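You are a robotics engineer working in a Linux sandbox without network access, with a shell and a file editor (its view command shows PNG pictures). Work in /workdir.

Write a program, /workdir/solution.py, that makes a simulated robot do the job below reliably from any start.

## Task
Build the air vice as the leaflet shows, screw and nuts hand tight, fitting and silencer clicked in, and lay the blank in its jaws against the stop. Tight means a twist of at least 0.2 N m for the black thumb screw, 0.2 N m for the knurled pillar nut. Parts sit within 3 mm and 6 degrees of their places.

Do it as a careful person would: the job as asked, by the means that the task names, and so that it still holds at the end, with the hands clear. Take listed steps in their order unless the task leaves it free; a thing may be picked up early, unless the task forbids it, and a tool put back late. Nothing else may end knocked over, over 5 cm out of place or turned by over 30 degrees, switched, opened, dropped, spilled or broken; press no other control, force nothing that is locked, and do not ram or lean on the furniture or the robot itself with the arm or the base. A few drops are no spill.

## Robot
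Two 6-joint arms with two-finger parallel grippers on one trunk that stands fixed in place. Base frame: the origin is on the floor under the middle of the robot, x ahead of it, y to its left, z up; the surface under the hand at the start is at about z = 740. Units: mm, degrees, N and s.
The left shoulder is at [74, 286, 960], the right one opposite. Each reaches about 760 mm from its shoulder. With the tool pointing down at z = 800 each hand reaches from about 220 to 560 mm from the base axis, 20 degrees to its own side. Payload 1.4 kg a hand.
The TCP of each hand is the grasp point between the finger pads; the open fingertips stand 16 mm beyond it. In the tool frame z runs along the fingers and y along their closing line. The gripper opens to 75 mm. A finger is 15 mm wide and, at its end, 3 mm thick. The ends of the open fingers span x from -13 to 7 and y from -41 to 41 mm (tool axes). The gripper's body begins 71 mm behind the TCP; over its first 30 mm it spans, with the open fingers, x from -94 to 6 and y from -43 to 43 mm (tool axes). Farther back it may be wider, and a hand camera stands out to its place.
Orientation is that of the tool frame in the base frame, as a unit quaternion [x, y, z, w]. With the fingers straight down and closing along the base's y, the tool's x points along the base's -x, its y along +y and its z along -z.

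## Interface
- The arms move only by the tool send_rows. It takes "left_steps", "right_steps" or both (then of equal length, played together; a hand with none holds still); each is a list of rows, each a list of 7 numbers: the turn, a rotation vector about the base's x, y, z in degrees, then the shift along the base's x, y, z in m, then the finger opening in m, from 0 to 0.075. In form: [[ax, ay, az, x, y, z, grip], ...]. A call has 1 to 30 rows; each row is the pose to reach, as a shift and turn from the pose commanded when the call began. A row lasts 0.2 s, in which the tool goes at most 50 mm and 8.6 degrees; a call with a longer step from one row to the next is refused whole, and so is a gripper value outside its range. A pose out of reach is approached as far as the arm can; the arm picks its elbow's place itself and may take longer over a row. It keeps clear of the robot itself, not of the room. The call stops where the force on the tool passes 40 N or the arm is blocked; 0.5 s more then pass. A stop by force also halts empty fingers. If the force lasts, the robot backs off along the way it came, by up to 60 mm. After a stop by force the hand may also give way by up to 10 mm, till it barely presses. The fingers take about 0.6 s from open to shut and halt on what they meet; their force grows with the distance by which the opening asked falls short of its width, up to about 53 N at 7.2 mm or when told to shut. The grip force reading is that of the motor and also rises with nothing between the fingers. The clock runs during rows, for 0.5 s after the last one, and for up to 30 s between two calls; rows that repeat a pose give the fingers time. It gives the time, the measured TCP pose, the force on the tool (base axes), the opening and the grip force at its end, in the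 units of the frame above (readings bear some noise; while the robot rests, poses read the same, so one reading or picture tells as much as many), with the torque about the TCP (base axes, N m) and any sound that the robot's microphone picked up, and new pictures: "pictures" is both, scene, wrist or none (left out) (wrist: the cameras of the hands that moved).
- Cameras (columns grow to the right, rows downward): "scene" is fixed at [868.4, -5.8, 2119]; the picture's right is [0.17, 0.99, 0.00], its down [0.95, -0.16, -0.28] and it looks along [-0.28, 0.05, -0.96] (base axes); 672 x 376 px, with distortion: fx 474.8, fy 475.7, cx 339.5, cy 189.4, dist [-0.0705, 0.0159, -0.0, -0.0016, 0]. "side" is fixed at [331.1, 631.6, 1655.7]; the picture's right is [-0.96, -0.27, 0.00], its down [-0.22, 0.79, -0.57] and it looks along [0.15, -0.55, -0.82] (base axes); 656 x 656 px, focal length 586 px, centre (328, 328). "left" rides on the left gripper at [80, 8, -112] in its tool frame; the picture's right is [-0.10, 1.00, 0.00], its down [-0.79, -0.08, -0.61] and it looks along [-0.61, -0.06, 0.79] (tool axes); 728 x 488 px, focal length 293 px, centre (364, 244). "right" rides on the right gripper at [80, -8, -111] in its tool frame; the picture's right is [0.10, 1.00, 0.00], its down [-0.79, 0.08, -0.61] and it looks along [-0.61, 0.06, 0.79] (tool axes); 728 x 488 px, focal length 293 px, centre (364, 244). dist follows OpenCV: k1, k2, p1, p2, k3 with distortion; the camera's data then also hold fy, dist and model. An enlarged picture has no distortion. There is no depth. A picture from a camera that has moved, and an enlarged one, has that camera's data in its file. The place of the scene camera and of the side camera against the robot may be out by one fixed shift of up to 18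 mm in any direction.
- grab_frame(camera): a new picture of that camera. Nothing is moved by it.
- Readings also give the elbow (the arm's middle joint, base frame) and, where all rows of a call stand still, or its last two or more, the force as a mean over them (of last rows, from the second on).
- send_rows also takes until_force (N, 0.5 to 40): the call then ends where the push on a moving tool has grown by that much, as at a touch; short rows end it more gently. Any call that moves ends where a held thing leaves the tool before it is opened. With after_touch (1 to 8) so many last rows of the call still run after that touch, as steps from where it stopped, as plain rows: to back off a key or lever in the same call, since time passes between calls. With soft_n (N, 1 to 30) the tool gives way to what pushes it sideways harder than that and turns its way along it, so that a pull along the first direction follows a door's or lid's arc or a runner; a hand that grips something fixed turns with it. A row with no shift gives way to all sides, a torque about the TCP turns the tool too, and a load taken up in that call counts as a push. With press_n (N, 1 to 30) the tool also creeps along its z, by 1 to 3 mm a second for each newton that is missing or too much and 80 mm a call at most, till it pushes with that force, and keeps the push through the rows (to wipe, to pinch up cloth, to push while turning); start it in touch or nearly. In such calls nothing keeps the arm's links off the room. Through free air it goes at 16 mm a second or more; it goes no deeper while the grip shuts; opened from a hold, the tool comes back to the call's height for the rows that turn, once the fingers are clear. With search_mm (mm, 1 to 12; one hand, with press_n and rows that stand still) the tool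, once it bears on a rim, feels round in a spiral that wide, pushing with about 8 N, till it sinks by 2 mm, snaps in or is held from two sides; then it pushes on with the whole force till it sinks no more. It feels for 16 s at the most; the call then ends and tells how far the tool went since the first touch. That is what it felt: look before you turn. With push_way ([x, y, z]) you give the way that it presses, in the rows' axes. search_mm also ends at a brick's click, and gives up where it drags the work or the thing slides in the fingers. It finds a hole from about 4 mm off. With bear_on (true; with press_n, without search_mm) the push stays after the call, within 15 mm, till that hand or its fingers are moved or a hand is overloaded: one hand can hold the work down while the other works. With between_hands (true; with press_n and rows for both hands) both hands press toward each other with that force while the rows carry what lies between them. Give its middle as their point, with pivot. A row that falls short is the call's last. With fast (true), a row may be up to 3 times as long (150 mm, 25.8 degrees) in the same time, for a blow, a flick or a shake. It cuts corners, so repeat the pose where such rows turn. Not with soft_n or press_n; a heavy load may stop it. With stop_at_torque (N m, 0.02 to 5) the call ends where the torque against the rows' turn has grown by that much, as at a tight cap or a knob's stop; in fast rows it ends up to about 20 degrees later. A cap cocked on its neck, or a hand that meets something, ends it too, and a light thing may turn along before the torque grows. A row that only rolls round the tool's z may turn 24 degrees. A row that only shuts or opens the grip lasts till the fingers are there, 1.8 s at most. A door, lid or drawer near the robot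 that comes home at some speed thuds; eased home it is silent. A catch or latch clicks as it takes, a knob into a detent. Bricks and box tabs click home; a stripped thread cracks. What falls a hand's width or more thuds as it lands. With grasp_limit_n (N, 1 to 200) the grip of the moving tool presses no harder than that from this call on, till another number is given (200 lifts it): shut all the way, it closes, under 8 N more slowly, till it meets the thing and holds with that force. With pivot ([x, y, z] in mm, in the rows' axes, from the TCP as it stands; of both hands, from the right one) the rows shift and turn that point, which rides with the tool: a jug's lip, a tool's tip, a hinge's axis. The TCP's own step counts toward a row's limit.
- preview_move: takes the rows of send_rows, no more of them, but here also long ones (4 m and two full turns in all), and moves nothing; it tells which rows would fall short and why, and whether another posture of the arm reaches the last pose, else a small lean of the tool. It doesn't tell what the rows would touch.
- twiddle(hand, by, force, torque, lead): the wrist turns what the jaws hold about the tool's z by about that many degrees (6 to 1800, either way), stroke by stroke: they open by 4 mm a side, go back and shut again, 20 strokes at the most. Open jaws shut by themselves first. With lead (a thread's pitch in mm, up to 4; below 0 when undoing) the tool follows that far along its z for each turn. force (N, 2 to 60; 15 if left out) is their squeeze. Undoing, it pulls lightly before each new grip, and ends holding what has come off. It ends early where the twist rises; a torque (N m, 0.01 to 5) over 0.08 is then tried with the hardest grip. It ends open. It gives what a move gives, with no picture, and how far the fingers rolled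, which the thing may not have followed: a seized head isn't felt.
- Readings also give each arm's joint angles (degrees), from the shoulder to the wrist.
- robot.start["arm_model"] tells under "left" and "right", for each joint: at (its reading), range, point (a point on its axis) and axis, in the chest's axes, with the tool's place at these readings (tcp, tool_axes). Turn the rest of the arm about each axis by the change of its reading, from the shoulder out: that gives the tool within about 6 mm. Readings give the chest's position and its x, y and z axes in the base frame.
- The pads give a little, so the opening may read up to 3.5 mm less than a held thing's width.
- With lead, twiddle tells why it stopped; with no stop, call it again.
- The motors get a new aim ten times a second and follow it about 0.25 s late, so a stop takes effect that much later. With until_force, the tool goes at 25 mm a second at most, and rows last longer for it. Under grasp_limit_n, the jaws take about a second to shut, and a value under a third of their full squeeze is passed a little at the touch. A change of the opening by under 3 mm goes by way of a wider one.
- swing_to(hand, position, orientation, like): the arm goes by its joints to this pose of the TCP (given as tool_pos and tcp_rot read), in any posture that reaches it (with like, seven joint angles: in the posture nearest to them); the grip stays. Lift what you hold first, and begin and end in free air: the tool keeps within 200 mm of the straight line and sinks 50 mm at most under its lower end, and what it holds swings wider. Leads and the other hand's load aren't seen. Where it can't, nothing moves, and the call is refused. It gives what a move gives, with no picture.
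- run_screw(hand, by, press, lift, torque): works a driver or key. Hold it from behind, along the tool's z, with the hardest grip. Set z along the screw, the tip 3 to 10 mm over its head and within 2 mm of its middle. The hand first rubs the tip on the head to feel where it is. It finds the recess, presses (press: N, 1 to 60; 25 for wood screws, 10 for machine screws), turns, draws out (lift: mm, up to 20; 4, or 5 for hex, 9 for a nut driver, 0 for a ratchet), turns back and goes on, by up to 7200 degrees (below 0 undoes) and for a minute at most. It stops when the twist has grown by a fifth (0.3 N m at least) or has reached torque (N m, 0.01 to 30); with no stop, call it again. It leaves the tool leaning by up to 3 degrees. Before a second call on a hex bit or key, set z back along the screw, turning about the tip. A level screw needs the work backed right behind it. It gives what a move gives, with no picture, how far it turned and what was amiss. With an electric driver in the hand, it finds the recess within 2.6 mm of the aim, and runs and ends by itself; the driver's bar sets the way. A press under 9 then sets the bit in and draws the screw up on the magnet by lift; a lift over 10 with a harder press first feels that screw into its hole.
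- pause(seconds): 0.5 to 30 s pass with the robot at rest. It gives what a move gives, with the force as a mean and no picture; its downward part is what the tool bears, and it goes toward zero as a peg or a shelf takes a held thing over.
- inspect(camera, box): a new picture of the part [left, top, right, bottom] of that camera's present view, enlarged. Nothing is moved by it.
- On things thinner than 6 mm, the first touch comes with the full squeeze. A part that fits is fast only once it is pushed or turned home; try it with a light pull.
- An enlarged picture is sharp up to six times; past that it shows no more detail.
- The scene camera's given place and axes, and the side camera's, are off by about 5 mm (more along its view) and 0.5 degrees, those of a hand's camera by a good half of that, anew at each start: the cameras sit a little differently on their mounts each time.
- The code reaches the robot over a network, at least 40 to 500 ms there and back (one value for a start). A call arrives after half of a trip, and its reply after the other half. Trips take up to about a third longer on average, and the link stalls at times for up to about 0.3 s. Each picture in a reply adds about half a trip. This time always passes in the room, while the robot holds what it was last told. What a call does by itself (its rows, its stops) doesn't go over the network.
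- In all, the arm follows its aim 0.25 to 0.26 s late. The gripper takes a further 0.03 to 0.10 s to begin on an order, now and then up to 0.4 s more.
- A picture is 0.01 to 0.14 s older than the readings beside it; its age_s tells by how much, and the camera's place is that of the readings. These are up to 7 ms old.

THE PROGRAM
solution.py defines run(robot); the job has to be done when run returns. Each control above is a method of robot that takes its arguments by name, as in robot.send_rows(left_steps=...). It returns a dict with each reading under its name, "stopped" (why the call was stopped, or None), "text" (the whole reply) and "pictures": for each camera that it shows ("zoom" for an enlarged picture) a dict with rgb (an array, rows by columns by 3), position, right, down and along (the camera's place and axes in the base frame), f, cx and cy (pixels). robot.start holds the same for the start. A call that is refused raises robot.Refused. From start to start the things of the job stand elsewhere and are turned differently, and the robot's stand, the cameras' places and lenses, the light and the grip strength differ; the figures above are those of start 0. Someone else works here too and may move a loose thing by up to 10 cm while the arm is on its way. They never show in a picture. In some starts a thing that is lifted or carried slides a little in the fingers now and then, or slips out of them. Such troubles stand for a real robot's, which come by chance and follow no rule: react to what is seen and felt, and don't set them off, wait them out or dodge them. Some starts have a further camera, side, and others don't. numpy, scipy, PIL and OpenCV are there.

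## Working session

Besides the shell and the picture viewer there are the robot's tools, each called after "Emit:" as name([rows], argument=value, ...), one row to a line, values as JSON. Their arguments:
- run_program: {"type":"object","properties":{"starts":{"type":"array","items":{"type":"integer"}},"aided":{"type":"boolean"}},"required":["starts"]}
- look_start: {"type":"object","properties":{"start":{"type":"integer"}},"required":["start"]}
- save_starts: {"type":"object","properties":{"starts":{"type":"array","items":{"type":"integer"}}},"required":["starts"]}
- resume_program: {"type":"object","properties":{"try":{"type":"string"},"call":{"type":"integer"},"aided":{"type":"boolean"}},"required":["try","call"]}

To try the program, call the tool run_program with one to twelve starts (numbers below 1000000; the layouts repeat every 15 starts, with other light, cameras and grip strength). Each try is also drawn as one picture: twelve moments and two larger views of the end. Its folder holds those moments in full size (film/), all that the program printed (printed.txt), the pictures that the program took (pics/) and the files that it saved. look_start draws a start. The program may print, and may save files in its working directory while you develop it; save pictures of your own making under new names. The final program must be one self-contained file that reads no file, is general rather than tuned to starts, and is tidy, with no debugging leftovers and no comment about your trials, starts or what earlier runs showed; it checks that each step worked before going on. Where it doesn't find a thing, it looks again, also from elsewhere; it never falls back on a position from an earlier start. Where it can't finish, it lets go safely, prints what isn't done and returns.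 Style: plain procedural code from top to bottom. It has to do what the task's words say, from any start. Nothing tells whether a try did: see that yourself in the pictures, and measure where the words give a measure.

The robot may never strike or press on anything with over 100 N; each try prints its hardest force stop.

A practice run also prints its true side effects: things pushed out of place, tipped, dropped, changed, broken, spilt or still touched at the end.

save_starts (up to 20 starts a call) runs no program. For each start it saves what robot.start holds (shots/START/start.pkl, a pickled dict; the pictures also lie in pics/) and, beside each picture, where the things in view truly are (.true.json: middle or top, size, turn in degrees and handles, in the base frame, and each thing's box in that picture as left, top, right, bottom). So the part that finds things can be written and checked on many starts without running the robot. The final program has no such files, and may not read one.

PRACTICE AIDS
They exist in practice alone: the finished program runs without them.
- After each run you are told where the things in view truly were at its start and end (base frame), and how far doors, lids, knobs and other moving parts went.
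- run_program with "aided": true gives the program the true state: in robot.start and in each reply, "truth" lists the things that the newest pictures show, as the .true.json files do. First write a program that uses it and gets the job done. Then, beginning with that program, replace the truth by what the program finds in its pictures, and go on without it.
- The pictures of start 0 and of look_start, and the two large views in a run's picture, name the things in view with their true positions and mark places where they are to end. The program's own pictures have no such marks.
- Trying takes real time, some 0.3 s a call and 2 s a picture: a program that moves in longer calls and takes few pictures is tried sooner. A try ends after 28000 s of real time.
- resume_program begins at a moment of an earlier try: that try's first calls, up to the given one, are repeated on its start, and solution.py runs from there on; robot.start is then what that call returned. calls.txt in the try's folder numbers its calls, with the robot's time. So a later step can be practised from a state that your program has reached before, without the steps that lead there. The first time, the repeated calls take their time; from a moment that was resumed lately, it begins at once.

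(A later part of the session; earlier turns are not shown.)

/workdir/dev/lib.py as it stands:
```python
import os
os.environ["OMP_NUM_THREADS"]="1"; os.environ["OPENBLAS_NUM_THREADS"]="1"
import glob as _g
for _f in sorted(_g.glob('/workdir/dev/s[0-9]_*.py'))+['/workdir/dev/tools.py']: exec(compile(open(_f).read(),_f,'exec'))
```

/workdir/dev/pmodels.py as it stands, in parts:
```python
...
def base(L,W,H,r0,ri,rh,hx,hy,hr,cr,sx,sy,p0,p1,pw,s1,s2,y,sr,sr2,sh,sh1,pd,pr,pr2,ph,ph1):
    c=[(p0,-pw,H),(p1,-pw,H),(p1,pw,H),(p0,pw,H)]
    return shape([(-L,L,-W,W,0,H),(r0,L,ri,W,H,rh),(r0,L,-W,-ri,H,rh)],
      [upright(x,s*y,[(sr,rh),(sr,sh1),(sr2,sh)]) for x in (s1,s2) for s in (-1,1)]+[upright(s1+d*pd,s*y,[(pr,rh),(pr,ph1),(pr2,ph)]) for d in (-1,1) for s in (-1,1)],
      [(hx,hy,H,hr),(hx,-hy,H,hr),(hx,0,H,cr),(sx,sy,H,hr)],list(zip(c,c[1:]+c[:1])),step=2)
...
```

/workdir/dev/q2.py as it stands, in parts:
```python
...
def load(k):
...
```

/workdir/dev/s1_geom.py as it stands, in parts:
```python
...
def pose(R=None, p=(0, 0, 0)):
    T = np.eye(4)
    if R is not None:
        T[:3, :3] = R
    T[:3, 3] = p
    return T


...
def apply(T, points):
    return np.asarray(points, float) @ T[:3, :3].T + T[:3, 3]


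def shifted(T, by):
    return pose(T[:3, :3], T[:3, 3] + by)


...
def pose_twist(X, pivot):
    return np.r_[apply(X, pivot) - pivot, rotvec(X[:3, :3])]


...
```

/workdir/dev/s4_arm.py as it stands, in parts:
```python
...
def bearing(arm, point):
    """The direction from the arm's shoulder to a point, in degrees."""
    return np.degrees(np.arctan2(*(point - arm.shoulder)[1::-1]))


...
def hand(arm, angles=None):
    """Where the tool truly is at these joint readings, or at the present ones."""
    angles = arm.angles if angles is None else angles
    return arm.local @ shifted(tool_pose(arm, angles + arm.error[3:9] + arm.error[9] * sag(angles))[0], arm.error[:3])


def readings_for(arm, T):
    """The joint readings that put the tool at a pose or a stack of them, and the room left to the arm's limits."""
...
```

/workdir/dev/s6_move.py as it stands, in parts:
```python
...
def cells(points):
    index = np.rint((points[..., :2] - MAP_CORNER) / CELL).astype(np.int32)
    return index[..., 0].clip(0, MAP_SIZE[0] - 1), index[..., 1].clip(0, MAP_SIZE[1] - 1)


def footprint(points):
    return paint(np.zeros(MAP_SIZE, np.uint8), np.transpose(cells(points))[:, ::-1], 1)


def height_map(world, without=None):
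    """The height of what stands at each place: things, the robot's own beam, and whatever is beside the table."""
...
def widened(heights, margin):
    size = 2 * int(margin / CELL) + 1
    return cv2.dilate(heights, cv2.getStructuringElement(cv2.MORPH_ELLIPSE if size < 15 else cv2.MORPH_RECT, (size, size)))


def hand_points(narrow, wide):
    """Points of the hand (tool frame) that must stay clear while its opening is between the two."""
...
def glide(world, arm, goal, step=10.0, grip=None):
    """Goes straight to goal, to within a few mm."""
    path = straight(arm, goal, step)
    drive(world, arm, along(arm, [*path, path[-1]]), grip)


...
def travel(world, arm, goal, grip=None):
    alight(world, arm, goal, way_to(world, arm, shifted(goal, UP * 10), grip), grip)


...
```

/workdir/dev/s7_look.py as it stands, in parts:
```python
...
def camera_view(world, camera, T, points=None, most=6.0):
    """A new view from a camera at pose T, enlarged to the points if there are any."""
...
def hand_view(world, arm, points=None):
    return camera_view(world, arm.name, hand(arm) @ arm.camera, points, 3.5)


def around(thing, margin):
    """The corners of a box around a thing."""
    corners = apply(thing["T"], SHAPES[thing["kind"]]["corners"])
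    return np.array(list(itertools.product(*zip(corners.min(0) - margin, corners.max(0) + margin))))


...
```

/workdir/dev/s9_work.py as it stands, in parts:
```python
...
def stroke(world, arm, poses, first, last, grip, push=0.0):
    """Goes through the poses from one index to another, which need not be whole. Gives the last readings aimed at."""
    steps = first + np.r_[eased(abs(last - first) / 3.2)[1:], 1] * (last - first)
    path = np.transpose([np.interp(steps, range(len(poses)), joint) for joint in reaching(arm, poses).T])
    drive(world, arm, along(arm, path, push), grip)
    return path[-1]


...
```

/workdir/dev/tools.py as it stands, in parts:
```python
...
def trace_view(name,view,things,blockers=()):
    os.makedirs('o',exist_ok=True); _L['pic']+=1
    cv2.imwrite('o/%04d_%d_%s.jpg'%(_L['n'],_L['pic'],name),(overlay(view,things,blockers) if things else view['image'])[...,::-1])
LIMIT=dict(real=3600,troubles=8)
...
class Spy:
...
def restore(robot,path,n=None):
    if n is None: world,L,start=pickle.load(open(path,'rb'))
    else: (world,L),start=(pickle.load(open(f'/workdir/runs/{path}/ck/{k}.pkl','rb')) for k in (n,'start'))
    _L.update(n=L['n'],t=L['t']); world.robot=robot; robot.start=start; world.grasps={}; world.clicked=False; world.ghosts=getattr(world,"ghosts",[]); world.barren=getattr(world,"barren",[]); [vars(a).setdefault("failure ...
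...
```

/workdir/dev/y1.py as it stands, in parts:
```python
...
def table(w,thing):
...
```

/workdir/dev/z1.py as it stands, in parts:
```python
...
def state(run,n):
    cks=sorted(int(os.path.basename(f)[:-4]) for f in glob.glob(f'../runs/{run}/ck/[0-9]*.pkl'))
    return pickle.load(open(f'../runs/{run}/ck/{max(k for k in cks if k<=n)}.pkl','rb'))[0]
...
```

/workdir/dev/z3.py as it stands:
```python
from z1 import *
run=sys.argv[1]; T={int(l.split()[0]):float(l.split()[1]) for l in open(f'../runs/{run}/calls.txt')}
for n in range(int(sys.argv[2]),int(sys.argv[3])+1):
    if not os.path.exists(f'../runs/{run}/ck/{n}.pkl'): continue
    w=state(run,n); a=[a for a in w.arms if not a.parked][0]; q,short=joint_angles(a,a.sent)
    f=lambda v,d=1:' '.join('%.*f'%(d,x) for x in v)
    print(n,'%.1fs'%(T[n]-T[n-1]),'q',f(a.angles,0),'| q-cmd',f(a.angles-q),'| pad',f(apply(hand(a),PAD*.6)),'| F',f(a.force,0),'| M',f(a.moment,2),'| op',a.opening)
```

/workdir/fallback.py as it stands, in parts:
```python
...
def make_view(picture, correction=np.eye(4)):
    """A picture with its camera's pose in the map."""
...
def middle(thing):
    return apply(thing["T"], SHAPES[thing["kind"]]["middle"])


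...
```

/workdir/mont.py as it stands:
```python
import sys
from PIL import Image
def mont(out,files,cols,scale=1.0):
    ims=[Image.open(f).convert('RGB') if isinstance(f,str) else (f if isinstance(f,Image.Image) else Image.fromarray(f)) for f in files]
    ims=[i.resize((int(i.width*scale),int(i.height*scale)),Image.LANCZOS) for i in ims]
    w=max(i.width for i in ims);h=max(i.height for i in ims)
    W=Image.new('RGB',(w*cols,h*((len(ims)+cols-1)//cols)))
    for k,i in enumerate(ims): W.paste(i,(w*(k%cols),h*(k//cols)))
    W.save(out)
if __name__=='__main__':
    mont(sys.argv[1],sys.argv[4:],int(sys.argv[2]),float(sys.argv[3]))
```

```bash
cd /workdir; ls runs/041_start49/ck | sort -n | head -20 | tr '\n' ' '; W=90 dev/G 041_start49 30 48 alight; cat > solution.py <<'E'
import sys
sys.path.insert(0,'/workdir/dev')
from lib import *
def run(robot):
    LIMIT.update(real=900,troubles=4)
    world=restore(Spy(robot),'041_start49',CALL)
    arm=world.arms[0]; use(world,arm)
    H=widened(height_map(world),25); tb=footprint(world.table)
    for tilt in (58,70):
      best=None
      for x in range(500,760,10):
        for y in range(-100,600,10):
          for turn in (-20,0,20):
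            p=np.array([x,y,TABLE+(40 if tilt<60 else 60.)]); T=pose(rz(bearing(arm,p)+turn)@ry(-tilt)@DOWN,p)
            pts=apply(T,hand_points(20,20)); q,room=readings_for(arm,T); cam=apply(T,(87,0,-118))
            low=pts[pts[:,2]<TABLE+110]
            if room>8 and q[2]>60 and H[cells(low)].max()<TABLE+1 and cam[0]>world.table[:,0].min()+50:
                if best is None or abs(q[2]-75)<best[0]: best=abs(q[2]-75),T
      T=best[1]; print(tilt,T[:3,3])
      travel(world,arm,shifted(T,UP*35),20)
      for z in range(30,-22,-4):
        G=shifted(T,UP*z)
        try: glide(world,arm,G,3)
        except Trouble as e: print(e); break
        h=hand(arm); print(z,'aim cam z %.1f'%(apply(G,(87,0,-118))[2]-TABLE),'is %.1f'%(apply(h,(87,0,-118))[2]-TABLE),'tip %.1f'%(apply(h,(5,0,16))[2]-TABLE),arm.force,arm.moment)
      glide(world,arm,shifted(T,UP*60),6)
E
```

```text
start.pkl 14.pkl 15.pkl 17.pkl 19.pkl 21.pkl 23.pkl 25.pkl 27.pkl 28.pkl 30.pkl 32.pkl 34.pkl 36.pkl 38.pkl 40.pkl 41.pkl 43.pkl 45.pkl 47.pkl 31 bearings left 0.92 639 [5.43 -1.18 -0.56 1.22 0.55 0.03] [-3.49 1.47 4.2 0.43 0.73 -1.4
33 bearings left 0.93 718 [-0.03 -0.52 -0.18 0.07 0.24 -0.12] [-2.94 2.29 4.44 0.29 0.67 -
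35 bearings left 0.92 706 [0.03 0. -0.46 -0.17 -0.02 -0.1] [-2.58 2.79 4.16 0.23 0.63 -1.5
37 bearings left 0.91 719 [-0.83 -0.05 -0.51 -0.06 0.13 -0.2] [-2.08 3.08 3.73 0.17 0.45 -
44 examine ['dowel'] [409. -280. 758.] dowel 0.86 [406. -280. 754.] 0.20
44 plan dowel left pick 0.13 direct 0.27 0.27 via 1000.00 tilt 29.89 J3 121.50
44 plan dowel left pick 1.61 direct 1.13 0.27 via 1000.00 tilt 55.00 J3 58.09
```

```bash
cd /workdir; sed -i 's/CALL/36/' solution.py
```

```text
(no output)
```

Emit:
resume_program(try="041_start49", call=36)

```text
start 49: the program crashed; ended at 91 s after 0 calls; force stops 0; side effects: none; picture: runs/043_start49/film.png
truly, at the start (base frame, mm): short dowel pin middle [442.0, 180.0, 755.0], turned -12.0 degrees; short dowel pin middle [412.0, -280.0, 755.0], turned 172.0 degrees; fixed jaw middle [452.0, 259.0, 756.0], turned -88.0 degrees; sliding jaw middle [544.0, 388.0, 756.0], turned 28.0 degrees; keeper strip middle [715.0, 261.0, 745.0], turned -96.0 degrees; stepped soft jaw middle [578.0, 296.0, 760.0], turned 76.0 degrees; keeper strip middle [775.0, 366.0, 745.0], turned -97.0 degrees; stepped soft jaw middle [480.0, 537.0, 760.0], turned -108.0 degrees; air cylinder middle [673.0, -136.0, 761.0], turned -62.0 degrees; rod guard middle [753.0, 59.0, 758.0], turned -149.0 degrees; orange tipped stop pin middle [457.0, -183.0, 777.0], turned -90.0 degrees; trial blank middle [651.0, -322.0, 750.0], turned -144.0 degrees; black thumb screw middle [572.0, -314.0, 773.0], turned -153.0 degrees; knurled pillar nut middle [453.0, -96.0, 774.0], turned -46.0 degrees; knurled pillar nut middle [496.0, -155.0, 774.0], turned -90.0 degrees; knurled pillar nut middle [457.0, -224.0, 774.0], turned -147.0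 degrees
truly, at the end (base frame, mm): short dowel pin middle [442.0, 180.0, 755.0], turned -12.0 degrees; short dowel pin middle [412.0, -280.0, 755.0], turned 172.0 degrees; fixed jaw middle [452.0, 259.0, 756.0], turned -88.0 degrees; sliding jaw middle [544.0, 388.0, 756.0], turned 28.0 degrees; keeper strip middle [715.0, 261.0, 745.0], turned -96.0 degrees; stepped soft jaw middle [578.0, 296.0, 760.0], turned 76.0 degrees; keeper strip middle [775.0, 366.0, 745.0], turned -97.0 degrees; stepped soft jaw middle [480.0, 537.0, 760.0], turned -108.0 degrees; air cylinder middle [673.0, -136.0, 761.0], turned -62.0 degrees; rod guard middle [753.0, 59.0, 758.0], turned -149.0 degrees; orange tipped stop pin middle [457.0, -183.0, 777.0], turned -90.0 degrees; trial blank middle [651.0, -322.0, 750.0], turned -144.0 degrees; black thumb screw middle [572.0, -314.0, 773.0], turned -153.0 degrees; knurled pillar nut middle [453.0, -96.0, 774.0], turned -46.0 degrees; knurled pillar nut middle [496.0, -155.0, 774.0], turned -90.0 degrees; knurled pillar nut middle [457.0, -224.0, 774.0], turned -147.0 degrees
Traceback (most recent call last):
  File "solution.py", line 19, in run
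    T=best[1]; print(tilt,T[:3,3])
      ~~~~^^^
TypeError: 'NoneType' object is not subscriptable
```

```bash
cd /workdir; cat > solution.py <<'E'
import sys
sys.path.insert(0,'/workdir/dev')
from lib import *
def run(robot):
    LIMIT.update(real=900,troubles=4)
    world=restore(Spy(robot),'041_start49',36)
    arm=world.arms[0]; use(world,arm)
    for tilt in (55,68):
      p=apply(world.base['T'],(-70,0,DECK)); R=rz(bearing(arm,p))@ry(-tilt)@DOWN; T=pose(R,p-R@(87,0,-118))
      travel(world,arm,shifted(T,UP*70),20)
      for z in range(56,3,-4):
        G=shifted(T,UP*z)
        try: glide(world,arm,G,3)
        except Trouble as e: print(e); break
        h=hand(arm); print(z,'is %.1f'%(apply(h,(87,0,-118))[2]-TABLE-DECK),'tip %.1f'%(apply(h,(5,0,16))[2]-TABLE),arm.force,arm.moment)
      robot.inspect(camera='scene',box=[200,100,480,260])
      glide(world,arm,shifted(T,UP*80),6)
E
```

```text
(no output)
```

Emit:
resume_program(try="041_start49", call=36)

```text
start 49: the program ran to its end; ended at 157 s after 34 calls; force stops 0; side effects: none; picture: runs/044_start49/film.png
truly, at the start (base frame, mm): short dowel pin middle [442.0, 180.0, 755.0], turned -12.0 degrees; short dowel pin middle [412.0, -280.0, 755.0], turned 172.0 degrees; fixed jaw middle [452.0, 259.0, 756.0], turned -88.0 degrees; sliding jaw middle [544.0, 388.0, 756.0], turned 28.0 degrees; keeper strip middle [715.0, 261.0, 745.0], turned -96.0 degrees; stepped soft jaw middle [578.0, 296.0, 760.0], turned 76.0 degrees; keeper strip middle [775.0, 366.0, 745.0], turned -97.0 degrees; stepped soft jaw middle [480.0, 537.0, 760.0], turned -108.0 degrees; air cylinder middle [673.0, -136.0, 761.0], turned -62.0 degrees; rod guard middle [753.0, 59.0, 758.0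], turned -149.0 degrees; orange tipped stop pin middle [457.0, -183.0, 777.0], turned -90.0 degrees; trial blank middle [651.0, -322.0, 750.0], turned -144.0 degrees; black thumb screw middle [572.0, -314.0, 773.0], turned -153.0 degrees; knurled pillar nut middle [453.0, -96.0, 774.0], turned -46.0 degrees; knurled pillar nut middle [496.0, -155.0, 774.0], turned -90.0 degrees; knurled pillar nut middle [457.0, -224.0, 774.0], turned -147.0 degrees
truly, at the end (base frame, mm): short dowel pin middle [442.0, 180.0, 755.0], turned -12.0 degrees; short dowel pin middle [412.0, -280.0, 755.0], turned 172.0 degrees; fixed jaw middle [452.0, 259.0, 756.0], turned -88.0 degrees; sliding jaw middle [544.0, 388.0, 756.0], turned 28.0 degrees; keeper strip middle [715.0, 261.0, 745.0], turned -96.0 degrees; stepped soft jaw middle [578.0, 296.0, 760.0], turned 76.0 degrees; keeper strip middle [775.0, 366.0, 745.0], turned -97.0 degrees; stepped soft jaw middle [480.0, 537.0, 760.0], turned -108.0 degrees; air cylinder middle [673.0, -136.0, 761.0], turned -62.0 degrees; rod guard middle [753.0, 59.0, 758.0], turned -149.0 degrees; orange tipped stop pin middle [457.0, -183.0, 777.0], turned -90.0 degrees; trial blank middle [651.0, -322.0, 750.0], turned -144.0 degrees; black thumb screw middle [572.0, -314.0, 773.0], turned -153.0 degrees; knurled pillar nut middle [453.0, -96.0, 774.0], turned -46.0 degrees; knurled pillar nut middle [496.0, -155.0, 774.0], turned -90.0 degrees; knurled pillar nut middle [457.0, -224.0, 774.0], turned -147.0 degrees
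56 is 55.5 tip 66.7 [-10.6   2.8   0.3] [ 0.04 -0.05 -0.01]
52 is 52.2 tip 64.0 [ 2.6 -0.5  0.9] [0.03 0.02 0.03]
48 is 45.0 tip 56.2 [-9.7  2.2  0.2] [ 0.02 -0.06 -0.02]
44 is 45.0 tip 56.8 [-0.6 -0.4  0.6] [ 0.    0.11 -0.03]
40 is 43.8 tip 58.3 [ 1.9 -0.8  0.1] [ 0.03  0.01 -0.01]
36 is 29.3 tip 37.3 [-5.7  1.2 -0.2] [0.06 0.05 0.05]
32 is 32.0 tip 44.9 [ 2.8 -1.1  0.2] [-0.01 -0.01  0.  ]
28 is 30.8 tip 44.2 [-5.1  0.9  1.4] [ 0.04 -0.01  0.06]
24 is 24.8 tip 37.0 [ 2.8 -1.5  0.3] [ 0.01  0.06 -0.04]
20 is 21.0 tip 33.6 [-5.4  1.2  0.6] [-0.02 -0.03 -0.01]
16 is 17.0 tip 29.3 [ 6.4 -2.5  0.6] [0.02 0.07 0.05]
12 is 13.6 tip 26.2 [ 2.8 -0.5  0.9] [0.   0.05 0.04]
8 is 9.5 tip 23.1 [ 7.3 -1.6  0.2] [ 0.03  0.02 -0.02]
4 is 8.0 tip 20.9 [-9.   1.6  2. ] [-0.03 -0.04  0.02]
56 is 56.1 tip 103.0 [2.  0.  1.2] [-0.01  0.11 -0.03]
52 is 53.7 tip 102.0 [ 1.7 -0.7  0.4] [0.02 0.04 0.01]
48 is 49.6 tip 97.7 [ 1.4 -0.5  0.9] [ 0.03  0.03 -0.04]
44 is 46.1 tip 94.9 [ 1.  -0.7  0.5] [-0.01 -0.05  0.06]
40 is 42.0 tip 90.4 [ 3.3 -1.4  1.2] [0.04 0.08 0.03]
36 is 37.1 tip 84.8 [ 3.8 -1.7  0. ] [0.03 0.06 0.01]
32 is 33.4 tip 81.5 [ 2.  -1.   0.4] [ 0.01  0.06 -0.01]
28 is 29.2 tip 77.7 [ 1.9  0.4 -0.1] [-0.01  0.02 -0.03]
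24 is 26.9 tip 76.4 [ 0.6 -0.4  0.4] [ 0.04 -0.02 -0.01]
20 is 21.6 tip 69.6 [ 1.   0.5 -0.1] [ 0.03  0.05 -0.01]
16 is 17.7 tip 66.1 [ 4.5 -1.1  0.9] [0.04 0.07 0.01]
12 is 12.1 tip 59.7 [ 1.  -1.1  0.3] [0.01 0.01 0.03]
8 is 10.2 tip 57.7 [-0.1 -0.7  1.2] [0.12 0.25 0.09]
4 is 10.2 tip 59.2 [-1.1  1.1  2.9] [0.13 0.44 0.06]
```

```bash
cd /workdir/dev; python3 z3.py 041_start49 509 523 | cut -c1-175; echo; python3 z3.py 041_start49 538 557 | cut -c1-175
```

```text
509 2.0s q -22 66 52 17 26 29 | q-cmd -0.0 -0.6 -0.5 -0.6 0.4 0.6 | pad 633.5 9.2 808.1 | F -13 5 1 | M 0.03 -0.15 -0.03 | op 24.8
510 2.1s q -33 66 50 18 -27 -21 | q-cmd 0.0 -0.2 -0.4 0.4 -0.4 -0.3 | pad 636.4 9.4 813.3 | F -11 7 1 | M -0.01 -0.05 0.05 | op 37.6
511 2.0s q -22 65 52 16 27 29 | q-cmd -0.1 -0.8 -0.6 -1.3 0.8 0.5 | pad 635.1 6.2 812.1 | F -8 3 2 | M -0.12 -0.10 -0.05 | op 24.8
512 2.0s q -33 66 51 18 -26 -20 | q-cmd -0.3 0.0 0.6 0.5 0.5 0.4 | pad 629.1 6.5 803.2 | F -7 4 0 | M 0.01 0.06 -0.04 | op 37.6
513 2.1s q -22 66 51 19 26 29 | q-cmd 0.1 0.1 -1.4 1.2 0.2 0.5 | pad 631.3 12.8 802.0 | F -10 4 0 | M 0.06 -0.22 -0.01 | op 25.2
514 1.6s q -22 66 51 19 26 28 | q-cmd 0.2 0.1 -1.6 1.1 0.1 0.3 | pad 632.6 12.7 803.3 | F -12 4 1 | M 0.00 -0.08 -0.02 | op 38.4
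515 2.0s q -32 66 49 19 -27 -21 | q-cmd 0.2 -0.1 -1.5 0.8 -0.3 -0.2 | pad 640.1 8.6 819.1 | F -4 3 0 | M -0.01 0.05 0.04 | op 38.4
516 1.4s q -32 66 49 19 -27 -21 | q-cmd 0.0 -0.5 0.6 -0.4 -0.3 -0.2 | pad 640.6 10.0 819.2 | F -6 3 1 | M -0.14 -0.02 0.02 | op 24.0
517 1.4s q -30 61 60 7 -14 -8 | q-cmd 0.0 -0.4 -0.6 -0.5 -0.6 -0.2 | pad 640.2 7.1 818.8 | F -2 2 4 | M -0.16 0.01 -0.01 | op 24.0
518 1.5s q -30 61 60 7 -14 -8 | q-cmd -0.0 -0.4 -0.6 -0.5 -0.6 -0.2 | pad 640.1 6.6 818.8 | F 0 -1 2 | M 0.03 -0.06 0.05 | op 38.0
519 1.6s q -33 66 51 17 -26 -21 | q-cmd 0.0 -0.1 0.5 -0.4 0.1 0.1 | pad 634.5 8.6 807.4 | F -6 3 1 | M 0.00 -0.03 -0.01 | op 38.0
520 2.0s q -22 66 53 16 26 28 | q-cmd -0.1 -0.8 0.3 -2.0 0.3 -0.2 | pad 633.9 7.7 806.7 | F -3 1 0 | M -0.02 0.26 -0.09 | op 24.8
521 2.1s q -33 65 51 17 -27 -21 | q-cmd -0.1 -0.9 0.8 -0.7 -0.5 -0.3 | pad 635.7 7.8 814.8 | F -8 6 0 | M 0.02 -0.04 0.09 | op 38.0
522 2.1s q -22 65 52 17 27 28 | q-cmd -0.1 -1.2 -0.3 -1.0 0.7 0.4 | pad 634.0 6.1 813.0 | F -7 3 3 | M 0.03 0.09 -0.06 | op 24.8

540 3.8s q -27 60 65 4 -0 4 | q-cmd -0.0 -0.3 0.2 0.1 -0.1 -0.2 | pad 634.3 8.4 810.8 | F -3 1 0 | M -0.02 0.00 0.02 | op 38.0
541 1.6s q -33 65 52 17 -27 -21 | q-cmd -0.2 -0.6 0.7 -0.1 -0.3 -0.4 | pad 633.3 8.2 811.0 | F -6 4 1 | M 0.00 -0.05 0.00 | op 38.0
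542 2.1s q -22 65 53 16 26 29 | q-cmd -0.1 -1.1 0.1 -1.2 0.5 0.2 | pad 633.1 7.6 809.8 | F -12 4 1 | M -0.07 0.02 -0.10 | op 24.8
543 2.0s q -33 65 52 17 -27 -21 | q-cmd -0.3 -0.9 0.5 -0.1 -0.3 -0.1 | pad 633.9 6.0 814.7 | F -12 8 1 | M -0.11 -0.05 -0.01 | op 38.0
544 2.0s q -22 65 53 16 27 29 | q-cmd 0.0 -1.4 -0.0 -1.2 1.1 0.3 | pad 634.1 7.5 813.9 | F -12 5 2 | M -0.08 0.03 -0.04 | op 24.8
545 2.0s q -31 65 52 21 -20 -13 | q-cmd 1.2 -1.2 0.9 3.6 6.1 7.9 | pad 623.6 16.7 802.0 | F -4 9 4 | M -0.28 0.80 -1.73 | op 37.6
546 2.3s q -21 65 55 15 27 22 | q-cmd 0.7 -1.0 1.8 -2.1 1.2 -6.5 | pad 626.6 12.8 799.1 | F -7 4 4 | M 0.17 -0.13 -0.06 | op 25.2
547 1.4s q -21 65 54 13 27 21 | q-cmd 0.6 -0.9 1.3 -4.1 1.1 -7.0 | pad 634.6 9.1 806.0 | F -12 5 2 | M 0.05 0.09 -0.03 | op 38.0
548 2.0s q -33 66 54 12 -30 -25 | q-cmd -0.5 -0.6 2.2 -5.0 -3.3 -4.8 | pad 643.1 5.1 814.1 | F -10 8 1 | M 0.00 -0.08 0.05 | op 38.0
549 1.3s q -33 66 53 13 -30 -25 | q-cmd 0.1 -0.5 0.5 0.1 -1.0 -0.2 | pad 643.0 10.6 813.1 | F -5 4 1 | M -0.15 -0.04 -0.01 | op 23.6
550 1.5s q -30 62 60 6 -14 -9 | q-cmd 0.2 0.7 -1.7 -0.6 -0.3 -1.1 | pad 642.9 6.3 812.5 | F 3 -1 1 | M -0.29 -0.06 0.00 | op 23.6
551 1.4s q -30 62 60 6 -14 -9 | q-cmd 0.1 0.8 -1.2 -0.7 -0.4 -1.0 | pad 641.0 6.8 809.5 | F 1 -1 -0 | M -0.09 -0.07 0.05 | op 38.8
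552 1.4s q -33 66 51 17 -26 -21 | q-cmd -0.3 -0.4 -0.1 -0.3 0.0 -0.4 | pad 635.8 4.5 812.7 | F -5 4 -0 | M -0.06 -0.03 -0.01 | op 38.8
553 2.0s q -22 66 52 16 27 29 | q-cmd -0.1 -0.8 -0.8 -0.9 1.0 0.1 | pad 634.4 6.7 810.7 | F -2 2 2 | M 0.03 0.05 -0.07 | op 25.2
554 2.0s q -32 66 52 19 -21 -12 | q-cmd 0.1 -0.3 0.7 2.5 5.9 8.0 | pad 620.4 6.4 795.6 | F -9 10 1 | M -0.33 0.40 -2.08 | op 37.6
555 2.2s q -22 66 54 14 29 23 | q-cmd 0.1 0.0 1.5 -3.3 3.1 -6.0 | pad 622.9 2.3 793.7 | F -8 1 0 | M 0.19 -0.30 -0.09 | op 25.2
556 1.5s q -21 66 54 13 29 21 | q-cmd 0.6 0.0 1.5 -3.9 3.1 -7.5 | pad 626.6 6.4 795.1 | F -8 1 1 | M 0.04 0.01 -0.07 | op 38.4
557 2.0s q -32 64 55 10 -29 -25 | q-cmd 0.0 -2.1 3.8 -6.8 -2.6 -4.6 | pad 646.6 7.1 822.9 | F -12 7 1 | M -0.07 -0.06 0.04 | op 38.4
```

```bash
cd /workdir/dev; python3 - <<E
from z1 import *
for n in (543,544,545,546,553,554):
    w=state('041_start49',n); a=w.arms[0]; T=hand(a)
    print(n,'cam',apply(inv(w.base['T'])@T,(87,8,-118)).round(),'eye',(inv(w.base['T'])@T@a.camera)[:3,3].round(),'world',apply(T,(87,8,-118)).round(),'pad',apply(inv(w.base['T'])@T,PAD*.6).round(1))
for t in w.things: print(t['kind'],middle(t).round(),(around(t,0)[:,2].max()-TABLE).round(),end='; ')
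E
ls ../runs/042_start49/pics; cat s2_shapes.py
```

```text
543 cam [  92. -100.   87.] eye [ 93. -91.  89.] world [483.   6. 827.] pad [94.3 51.2 74.8]
544 cam [-40. -21.  85.] eye [-31. -17.  87.] world [560. 139. 826.] pad [92.8 51.5 74. ]
545 cam [  61. -106.   90.] eye [ 63. -97.  91.] world [476.  37. 830.] pad [83.4 41.1 62. ]
546 cam [-40. -38.  73.] eye [-31. -33.  75.] world [543. 138. 813.] pad [87.4 44.  59.1]
553 cam [-39. -20.  83.] eye [-31. -17.  85.] world [560. 138. 823.] pad [93.6 51.7 70.8]
554 cam [  69. -109.   82.] eye [  71. -100.   83.] world [473.  29. 822.] pad [93.7 37.8 55.6]
base [581.  99. 766.] 51.0; leaflet [933. 117. 880.] 280.0; rack [ 481. -204.  755.] 29.0; guard [751.  57. 758.] 36.0; blank [ 646. -323.  749.] 19.0; soft [481. 539. 760.] 40.0; spacer [ 509. -318.  763.] 30.0; nut [ 454. -223.  774.] 53.0; nut [ 450. -279.  774.] 53.0; fitting [ 398. -103.  754.] 27.0; pin [ 454. -182.  777.] 70.0; silencer [ 404. -247.  755.] 30.0; dowel [605. 216. 763.] 38.0; dowel [553. 215. 763.] 38.0; fixed [579. 210. 778.] 54.0; screw [579. 215. 785.] 78.0; slider [581.  97. 778.] 54.0; soft [451.   1. 760.] 40.0; keeper [628.  87. 772.] 38.0; keeper [537.  86. 772.] 38.0; cylinder [582.  31. 783.] 64.0; nut [633.  87. 796.] 75.0; nut [635.   8. 797.] 75.0; 601_zoom.json
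601_zoom.png
602_zoom.json
602_zoom.png
603_left.json
603_left.png


def finger(side):
    """One finger, with its flat inner face at y = 0 of the tool frame."""
    def section(x0, x1, thickness, z):
        return [(x0, 0, z), (x1, 0, z), (x1, side * thickness, z), (x0, side * thickness, z)]
    tip, waist, root = section(-6, 5.8, 2.7, 16), section(-26.9, 6.6, 7, -11.3), section(-62, 7, 22.6, -50)
    heel = section(-60, 0, 19, -42) + section(-97, 7, 28, -55) + section(-97, 7, 28, -71)
    return shape(lumps=[tip + waist, waist + root, heel],
                 lines=[(tip[0], tip[1]), (tip[1], tip[2]), (tip[2], waist[2]), (waist[2], root[2]), (tip[0], waist[0])])


# Each thing's frame is at the middle of its foot. The base's x runs from the fixed jaw to the cylinder.
DECK, RAIL, RACK_TOP = 21.6, 27.7, 16.0
PLATE = [(-15.1, -36.5, DECK), (58.3, -36.5, DECK), (58.3, 36.5, DECK), (-15.1, 36.5, DECK)]
RACK_HOLES = [(x, -28, RACK_TOP, 5.5 if x < 0 else 4.2) for x in (-112, -67, -22, 23, 68)]
STEM = upright(0, 0, [(3.1, 0), (3.9, 0.9), (3.9, 8)])
SHAPES = dict(
    base=shape([(-135, 135, -64.9, 64.9, 0, DECK), (-15.8, 135, 36.6, 64.9, DECK, RAIL),
                (-15.8, 135, -64.9, -36.6, DECK, RAIL)],
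               [upright(x, y, [(3.7, RAIL), (3.7, 49.5), (2.9, 51)]) for x in (13.1, 92.2) for y in (-52, 52)]
               + [upright(x, y, [(2.9, RAIL), (2.9, 32.8), (1.7, 34.8)]) for x in (-1.9, 28.1) for y in (-52, 52)],
               [(-116, 26, DECK, 5.1), (-116, -26, DECK, 5.1), (-116, 0, DECK, 4.2), (-54.7, 37.6, DECK, 5.1)],
               [(PLATE[i - 1], PLATE[i]) for i in range(4)], step=2),
    rack=shape([(-135, 135, -52, 52, 0, RACK_TOP)],
               [upright(x, 28, [(3.7, RACK_TOP), (3.7, 26.6), (2.5, 28)]) for x in (-112, -58, -4, 50, 113)],
               RACK_HOLES, step=2),
    leaflet=shape(lumps=[block(0, 230, -210, 210, 0, 4) + [(150, -210, 280), (150, 210, 280)]], step=2,
                  lines=[((0, -210, 4), (0, 210, 4)), ((0, -210, 4), (20, -210, 41)), ((0, 210, 4), (20, 210, 41))]),
    spacer=shape(lathes=[upright(0, 0, [(9, 0), (9, 14)])], holes=[(0, 0, 14, 4.3), (0, 0, 0, 4.3)]),
    dowel=shape(lathes=[upright(0, 0, [(3.5, 0), (5, 1.7), (5, 28.3), (3.5, 30)])]),
    fixed=shape([(-19, 9.9, -38, 38, 0, 32)] + t_slot(19, -1, 38),
                holes=[(-5, y, z, r) for y, r in ((-26, 5.35), (0, 4.25), (26, 5.35)) for z in (0, 32)]),
    screw=shape(lathes=[upright(0, 0, [(2.8, 0), (3.9, 1.5), (3.9, 42), (8, 42), (8, 52), (12.95, 52), (12.95, 66)])]),
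    slider=shape([(-10.9, 10.9, -25, 25, 0, 32), (-20, 20, 25, 36, 0, 5.7), (-20, 20, -36, -25, 0, 5.7)]
                 + t_slot(-20, 1, 25) + t_slot(20, -1, 25)),
    keeper=shape([(-24, 24, -18, 18, 0, 10)],
                 holes=[(x, 7, z, r) for x, r in ((-15.1, 3.8), (0, 4.7), (15.1, 3.8)) for z in (0, 10)]),
    cylinder=shape([(-30, 30, -25, 25, 0, 42), (-20, 20, 25, 63, 6, 15.9), (-20, 20, -63, -25, 6, 15.9)],
                   [(pose(ry(-90), (0, 0, 20.3)), [(9.9, 30), (9.9, 31), (3.9, 31), (3.9, 74), (8.2, 74), (8.2, 78)])],
                   [(0, y, z, 4.5) for y in (-52, 52) for z in (6, 15.9)] + [(x, 0, 42, 4.25) for x in (-18, 18)]),
    nut=shape(lathes=[upright(0, 0, [(7.5, 0), (7.5, 23.8), (12.6, 23.8), (12.25, 37)])],
              holes=[(0, 0, 37, 4.3), (0, 0, 0, 4.3)]),
    soft=shape([(0, 7.6, -28, 28, 0, 40), (7.6, 11.6, -28, 28, 0, 35), (-4.7, 0, -4.4, 4.4, 10.5, 31.8),
                (-9.1, -4.7, -9.3, 9.3, 10.5, 31.8)]),
    guard=shape([(-16.4, 16.4, -25.5, 25.5, 33.6, 36.3), (-16.4, 16.4, 22.7, 25.5, 0, 33.6),
                 (-16.4, 16.4, -25.5, -22.7, 0, 33.6)]),
    silencer=shape(lathes=[STEM, upright(0, 0, [(6.8, 16), (5.3, 29), (4.2, 30)])], lumps=[drum(7.8, 8, 16)]),
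    fitting=shape(lathes=[STEM, upright(0, 0, [(7, 16), (7, 27)])], holes=[(0, 0, 27, 2.9)], lumps=[drum(7.8, 8, 16)]),
    pin=shape(lathes=[upright(0, 0, [(3.6, 0), (5, 1.6), (5, 51.6), (5, 64.5), (3.8, 66)])]),
    blank=shape([(-32, 32, -28.2, 28.2, 0, 19)]),
    finger=finger(1),
    thumb=finger(-1),
    palm=shape(lumps=[block(-97, 7, -45, 45, -90, -64), drum(33, -250, -90, -44)]),
    limb=shape(lumps=[block(-75, 45, -50, 50, -40, 300)]),
)
ROUND = ("dowel", "screw", "nut", "spacer", "silencer", "fitting", "pin")
```

```bash
cd /workdir; cat runs/042_start49/solution.py 2>/dev/null | tail -12; ls runs/042_start49; tail -5 runs/042_start49/calls.txt; python3 mont.py v/m.png 2 1 runs/042_start49/pics/601_zoom.png runs/042_start49/pics/602_zoom.png runs/042_start49/pics/603_left.png; ls runs/041_start49
```

```text
import sys
sys.path.insert(0,'/workdir/dev')
from lib import *
def run(robot):
    print(robot.start['left_moment'],robot.start['left_force'],robot.start['left_joint angles'])
    world=restore(Spy(robot),'041_start49',545); arm=world.arms[0]
    c=apply(hand(arm),(30,0,-60)); box=c+110*np.vstack([np.eye(3),-np.eye(3)])
    for cam in ('scene','side'):
        if cam in world.robot.start['pictures']:
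            trace_view(cam,camera_view(world,cam,make_view(world.robot.start['pictures'][cam])['T'],box),[])
    trace_view('hand',hand_view(world,arm),[])
    r=robot.pause(seconds=1); print(r['left_moment'],r['left_force'],r['left_joint angles'])
calls.txt
film
film.png
o
pics
printed.txt
solution.py
545 1231.3 s send_rows
546 1231.7 s inspect
547 1232.1 s inspect
548 1232.5 s grab_frame
549 1234.5 s pause
calls.txt
ck
film
film.png
log.txt
o
pics
printed.txt
solution.py
```

View /workdir/v/m.png

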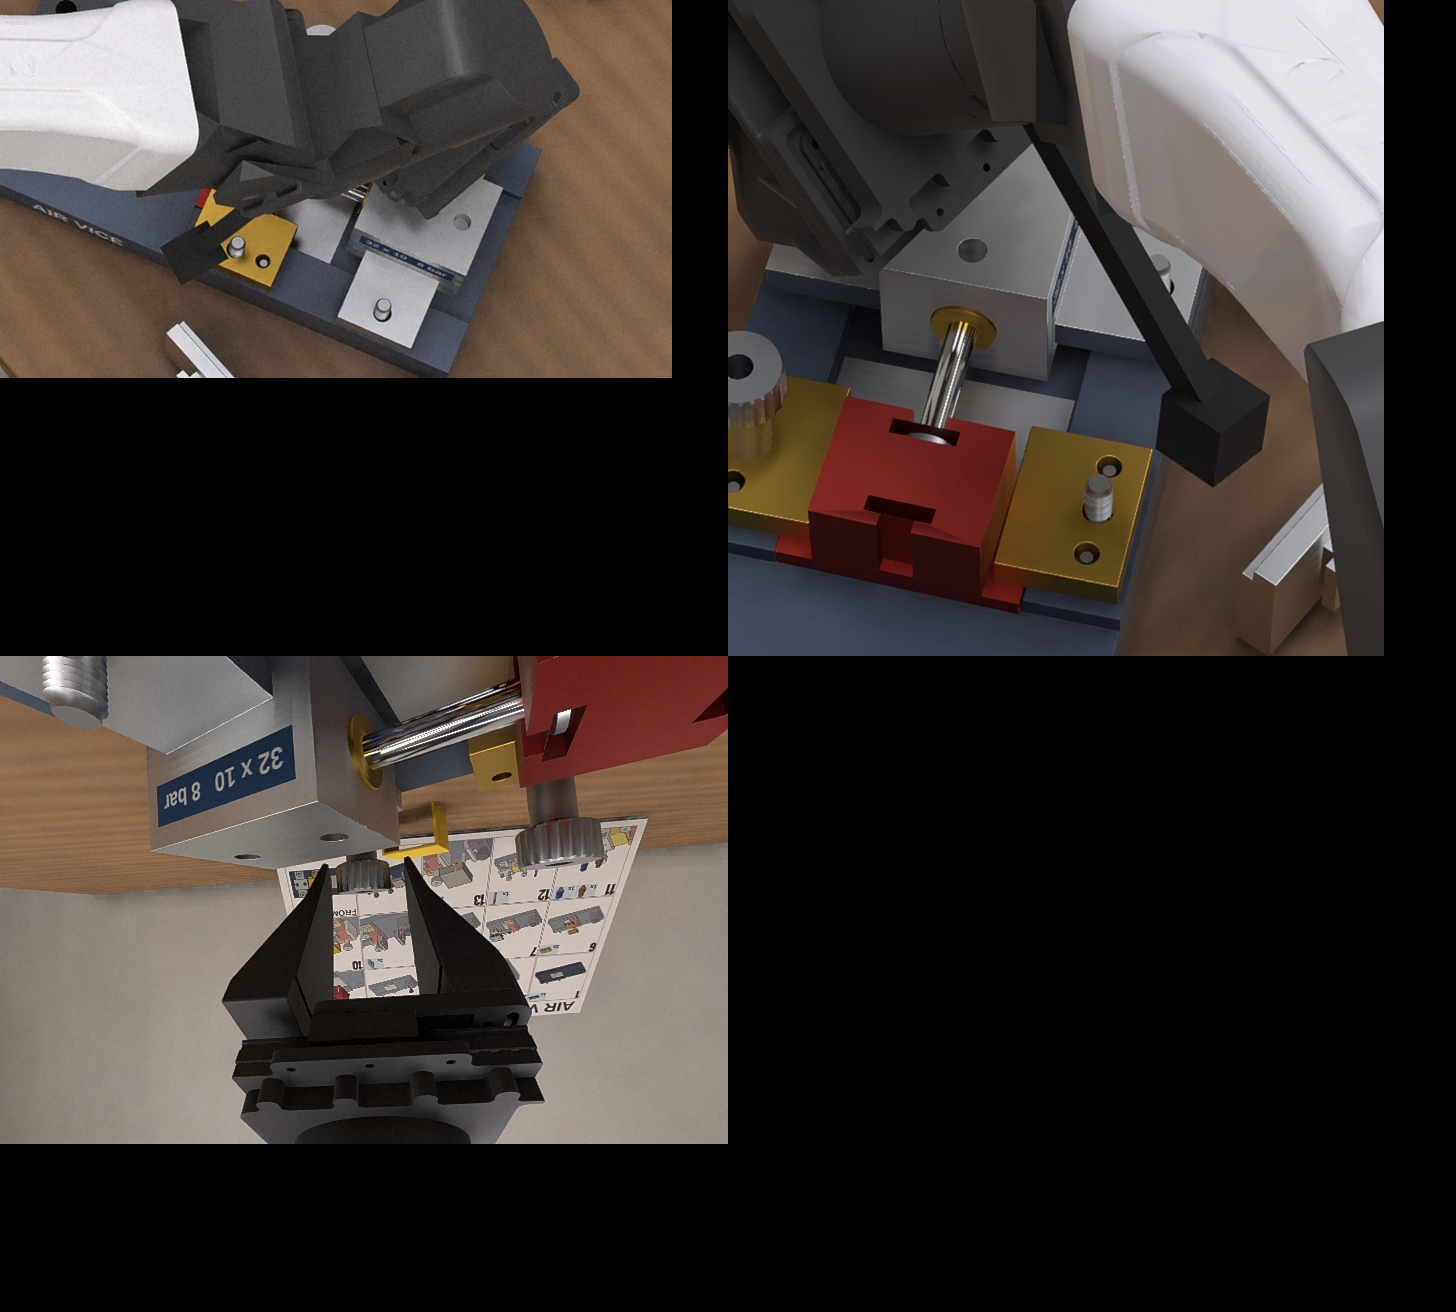

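```bash
cd /workdir; cat runs/042_start49/printed.txt; W=150 dev/G 041_start49 535 547 | head -30; cd dev; python3 - <<E
from z1 import *
for n in (544,545):
    w=state('041_start49',n); a=w.arms[0]; print(a.angles, a.error, pose_twist(a.local,np.array([635,8,810.]))*DEG)
E
```

```text
[-0.28, 0.83, -1.77] [-5.6, 9.2, 2.4] [31.3, 65.0, 0.0, 52.2, 20.5, 110.3, 12.6]
[0.03, 0.13, -0.12] [-9.9, 6.8, 1.6] [32.2, 65.1, 0.0, 52.1, 17.6, 115.5, 20.1]
535 group base 0.83 0 [-1.96 -0.23 0. 0. 0. 1.34]
535 group rack 0.95 0 [0.01 0. 0. -0. -0. -0.01]
535 stroke left 60 tilt 50.00 38.00 1.41
537 alight [0.3 0.9 -1. 0.1 -0. -0.2] J3 62 True
538 vice 0.81 166 [0.01 -0.31 0. -0. 0. -0.12]
539 bearings left 0.87 419 [0.21 -0.18 0.19 -0. 0.01 -0.14] [2.04 4.67 3.34 -0.2 -0.02 -0.41 0.75 -0.21 -4.39 0.34]
540 alight [-0.3 0.3 0.6 -0.1 0.1 0.2] J3 64 False
542 turned 60 24.80 [-1.5 -0.5 -0.2] -0.10 [-12.2 4.2 1.1]
542 left 1.20 True
544 turned 60 24.80 [-0.4 -0.6 4.1] -0.04 [-11.7 4.7 1.6]
544 left 0.99 True
546 turned 60 25.20 [-7.9 4.7 -10.5] -0.06 [-7. 3.6 4.]
547 left 0.80 False
[-21.77  64.88  52.67  16.08  26.99  28.7 ] [ 2.04  4.67  3.34 -0.2  -0.02 -0.41  0.75 -0.21 -4.39  0.34] [ 0.16 -0.19  0.16 -0.    0.01 -0.14]
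[-31.34  64.95  52.2   20.52 -20.3  -12.6 ] [ 2.04  4.67  3.34 -0.2  -0.02 -0.41  0.75 -0.21 -4.39  0.34] [ 0.16 -0.19  0.16 -0.    0.01 -0.14]
```

```bash
cd /workdir; cat > solution.py <<'E'
import sys
sys.path.insert(0,'/workdir/dev')
from lib import *
def run(robot):
    world=restore(Spy(robot),'041_start49',544); arm=world.arms[0]
    w0=pickle.load(open('/workdir/runs/041_start49/ck/540.pkl','rb'))[0]
    thing=[t for t in world.things if t.get('home') and t['kind']=='nut'][-1]
    thing['T'][2,3]=TABLE+RAIL+10+0.99
    head=apply(thing['T'],(0,0,31))
    poses=np.array([pose(R,head-R@PAD*.6) for R in [rz(bearing(arm, head) + t) @ ry(-50) @ DOWN for t in range(30,-31,-5)]])
    class P:
        def send_rows(s,**kw):
            for r in kw['left_steps']: print(np.round(np.array(r)*(1,1,1,1000,1000,1000,1000),1))
            r=robot.send_rows(stop_at_torque=0.6,pictures='both',**kw); print(r['text']); return r
    spy=world.robot; world.robot=P()
    try: stroke(world,arm,poses,12,0,38)
    except Trouble as e: pass
    world.robot=spy
    print(arm.angles, apply(inv(world.base['T'])@hand(arm),PAD*.6))
    c=apply(hand(arm),(30,0,-60)); box=c+110*np.vstack([np.eye(3),-np.eye(3)])
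    for cam in ('scene','side'):
        trace_view(cam,camera_view(world,cam,make_view(world.robot.start['pictures'][cam])['T'],box),[])
    trace_view('hand',hand_view(world,arm),[])
E
```

```text
(no output)
```

Emit:
resume_program(try="041_start49", call=544)

```text
start 49: the program crashed; ended at 1232 s after 1 calls; force stops 0; side effects: none; picture: runs/045_start49/film.png
truly, at the start (base frame, mm): short dowel pin middle [442.0, 180.0, 755.0], turned -12.0 degrees; short dowel pin middle [412.0, -280.0, 755.0], turned 172.0 degrees; fixed jaw middle [452.0, 259.0, 756.0], turned -88.0 degrees; sliding jaw middle [544.0, 388.0, 756.0], turned 28.0 degrees; keeper strip middle [715.0, 261.0, 745.0], turned -96.0 degrees; stepped soft jaw middle [578.0, 296.0, 760.0], turned 76.0 degrees; keeper strip middle [775.0, 366.0, 745.0], turned -97.0 degrees; stepped soft jaw middle [480.0, 537.0, 760.0], turned -108.0 degrees; air cylinder middle [673.0, -136.0, 761.0], turned -62.0 degrees; rod guard middle [753.0, 59.0, 758.0], turned -149.0 degrees; orange tipped stop pin middle [457.0, -183.0, 777.0], turned -90.0 degrees; trial blank middle [651.0, -322.0, 750.0], turned -144.0 degrees; black thumb screw middle [572.0, -314.0, 773.0], turned -153.0 degrees; knurled pillar nut middle [453.0, -96.0, 774.0], turned -46.0 degrees; knurled pillar nut middle [496.0, -155.0, 774.0], turned -90.0 degrees; knurled pillar nut middle [457.0, -224.0, 774.0], turned -147.0 degrees
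truly, at the end (base frame, mm): short dowel pin middle [611.0, 216.0, 763.0], turned -52.0 degrees; short dowel pin middle [559.0, 216.0, 763.0], turned -169.0 degrees; fixed jaw middle [449.0, 271.0, 756.0], turned -86.0 degrees; sliding jaw middle [588.0, 97.0, 783.0], turned 89.0 degrees; keeper strip middle [690.0, 86.0, 745.0], turned -88.0 degrees; stepped soft jaw middle [457.0, 0.0, 760.0], turned -1.0 degrees; keeper strip middle [539.0, 87.0, 773.0], turned 90.0 degrees; stepped soft jaw middle [480.0, 537.0, 760.0], turned -108.0 degrees; air cylinder middle [586.0, 32.0, 784.0], turned -91.0 degrees; rod guard middle [753.0, 59.0, 758.0], turned -149.0 degrees; orange tipped stop pin middle [457.0, -183.0, 777.0], turned -90.0 degrees; trial blank middle [651.0, -322.0, 750.0], turned -144.0 degrees; black thumb screw middle [568.0, 263.0, 749.0], turned 73.0 degrees; knurled pillar nut middle [637.0, 87.0, 797.0], turned 41.0 degrees; knurled pillar nut middle [637.0, 8.0, 798.0], turned -86.0 degrees; knurled pillar nut middle [457.0, -224.0, 774.0], turned -147.0 degrees
[-2.2 -4.4  9.9 16.1 -4.9 29.1 38. ]
[-4.4 -4.9 30.  20.1  0.6 34.1 38. ]
[-1.3 -2.  50.5  6.2 10.3  4.2 38. ]
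[ 1.  -1.1 63.1 -6.9 11.1 -2.2 38. ]
[ 0.9 -0.5 63.5 -7.3  0.  -2.  38. ]
[-1.5 -1.3 59.8  1.3 -7.1 12.4 38. ]
time_s: 1231.7
left_tool_pos: [632.4, 10.1, 815.1]
left_tcp_rot: [-0.002, 0.903, 0.024, 0.429]
left_force: [-7.2, 4.9, 0.9]
left_moment: [0.06, -0.01, 0.06]
left_opening: 38.0
left_finger_force: 0.0
left_joint angles: [32.3, 65.9, 0.0, 51.9, 17.2, 117.0, 21.3]
left_elbow: [280.0, 160.0, 1068.1]
right_tool_pos: [90.0, -520.3, 979.9]
right_tcp_rot: [0.643, 0.766, 0.001, 0.001]
right_force: [0.1, 0.8, -0.1]
right_moment: [0.02, -0.02, -0.01]
right_opening: 75.2
right_finger_force: 0.1
right_joint angles: [-81.9, -1.3, 0.0, 105.9, 75.4, 89.9, -1.9]
right_elbow: [62.1, -313.9, 1224.0]
left joints allow a turn about the tool's z of: [140.0, -90.0]
chest position: [-0.1, 0.1, 960.0]
chest axes: [[1.0, 0.0, 0.0], [0.0, 1.0, 0.0], [0.0, 0.0, 1.0]]
Traceback (most recent call last):
  File "solution.py", line 16, in run
    try: stroke(world,arm,poses,12,0,38)
         ~~~~~~^^^^^^^^^^^^^^^^^^^^^^^^^
  File "/workdir/dev/s9_work.py", line 318, in stroke
    drive(world, arm, along(arm, path, push), grip)
    ~~~~~^^^^^^^^^^^^^^^^^^^^^^^^^^^^^^^^^^^^^^^^^^
  File "/workdir/dev/tools.py", line 93, in drive
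    r=_drive(world,*a,**k); checkpoint(world,'',False); return r
                            ~~~~~~~~~~^^^^^^^^^^^^^^^^
  File "/workdir/dev/tools.py", line 84, in checkpoint
    if not os.path.exists('ck/start.pkl'): pickle.dump(world.robot.start,open('ck/start.pkl','wb'))
                                                       ^^^^^^^^^^^^^^^^^
AttributeError: 'P' object has no attribute 'start'
```

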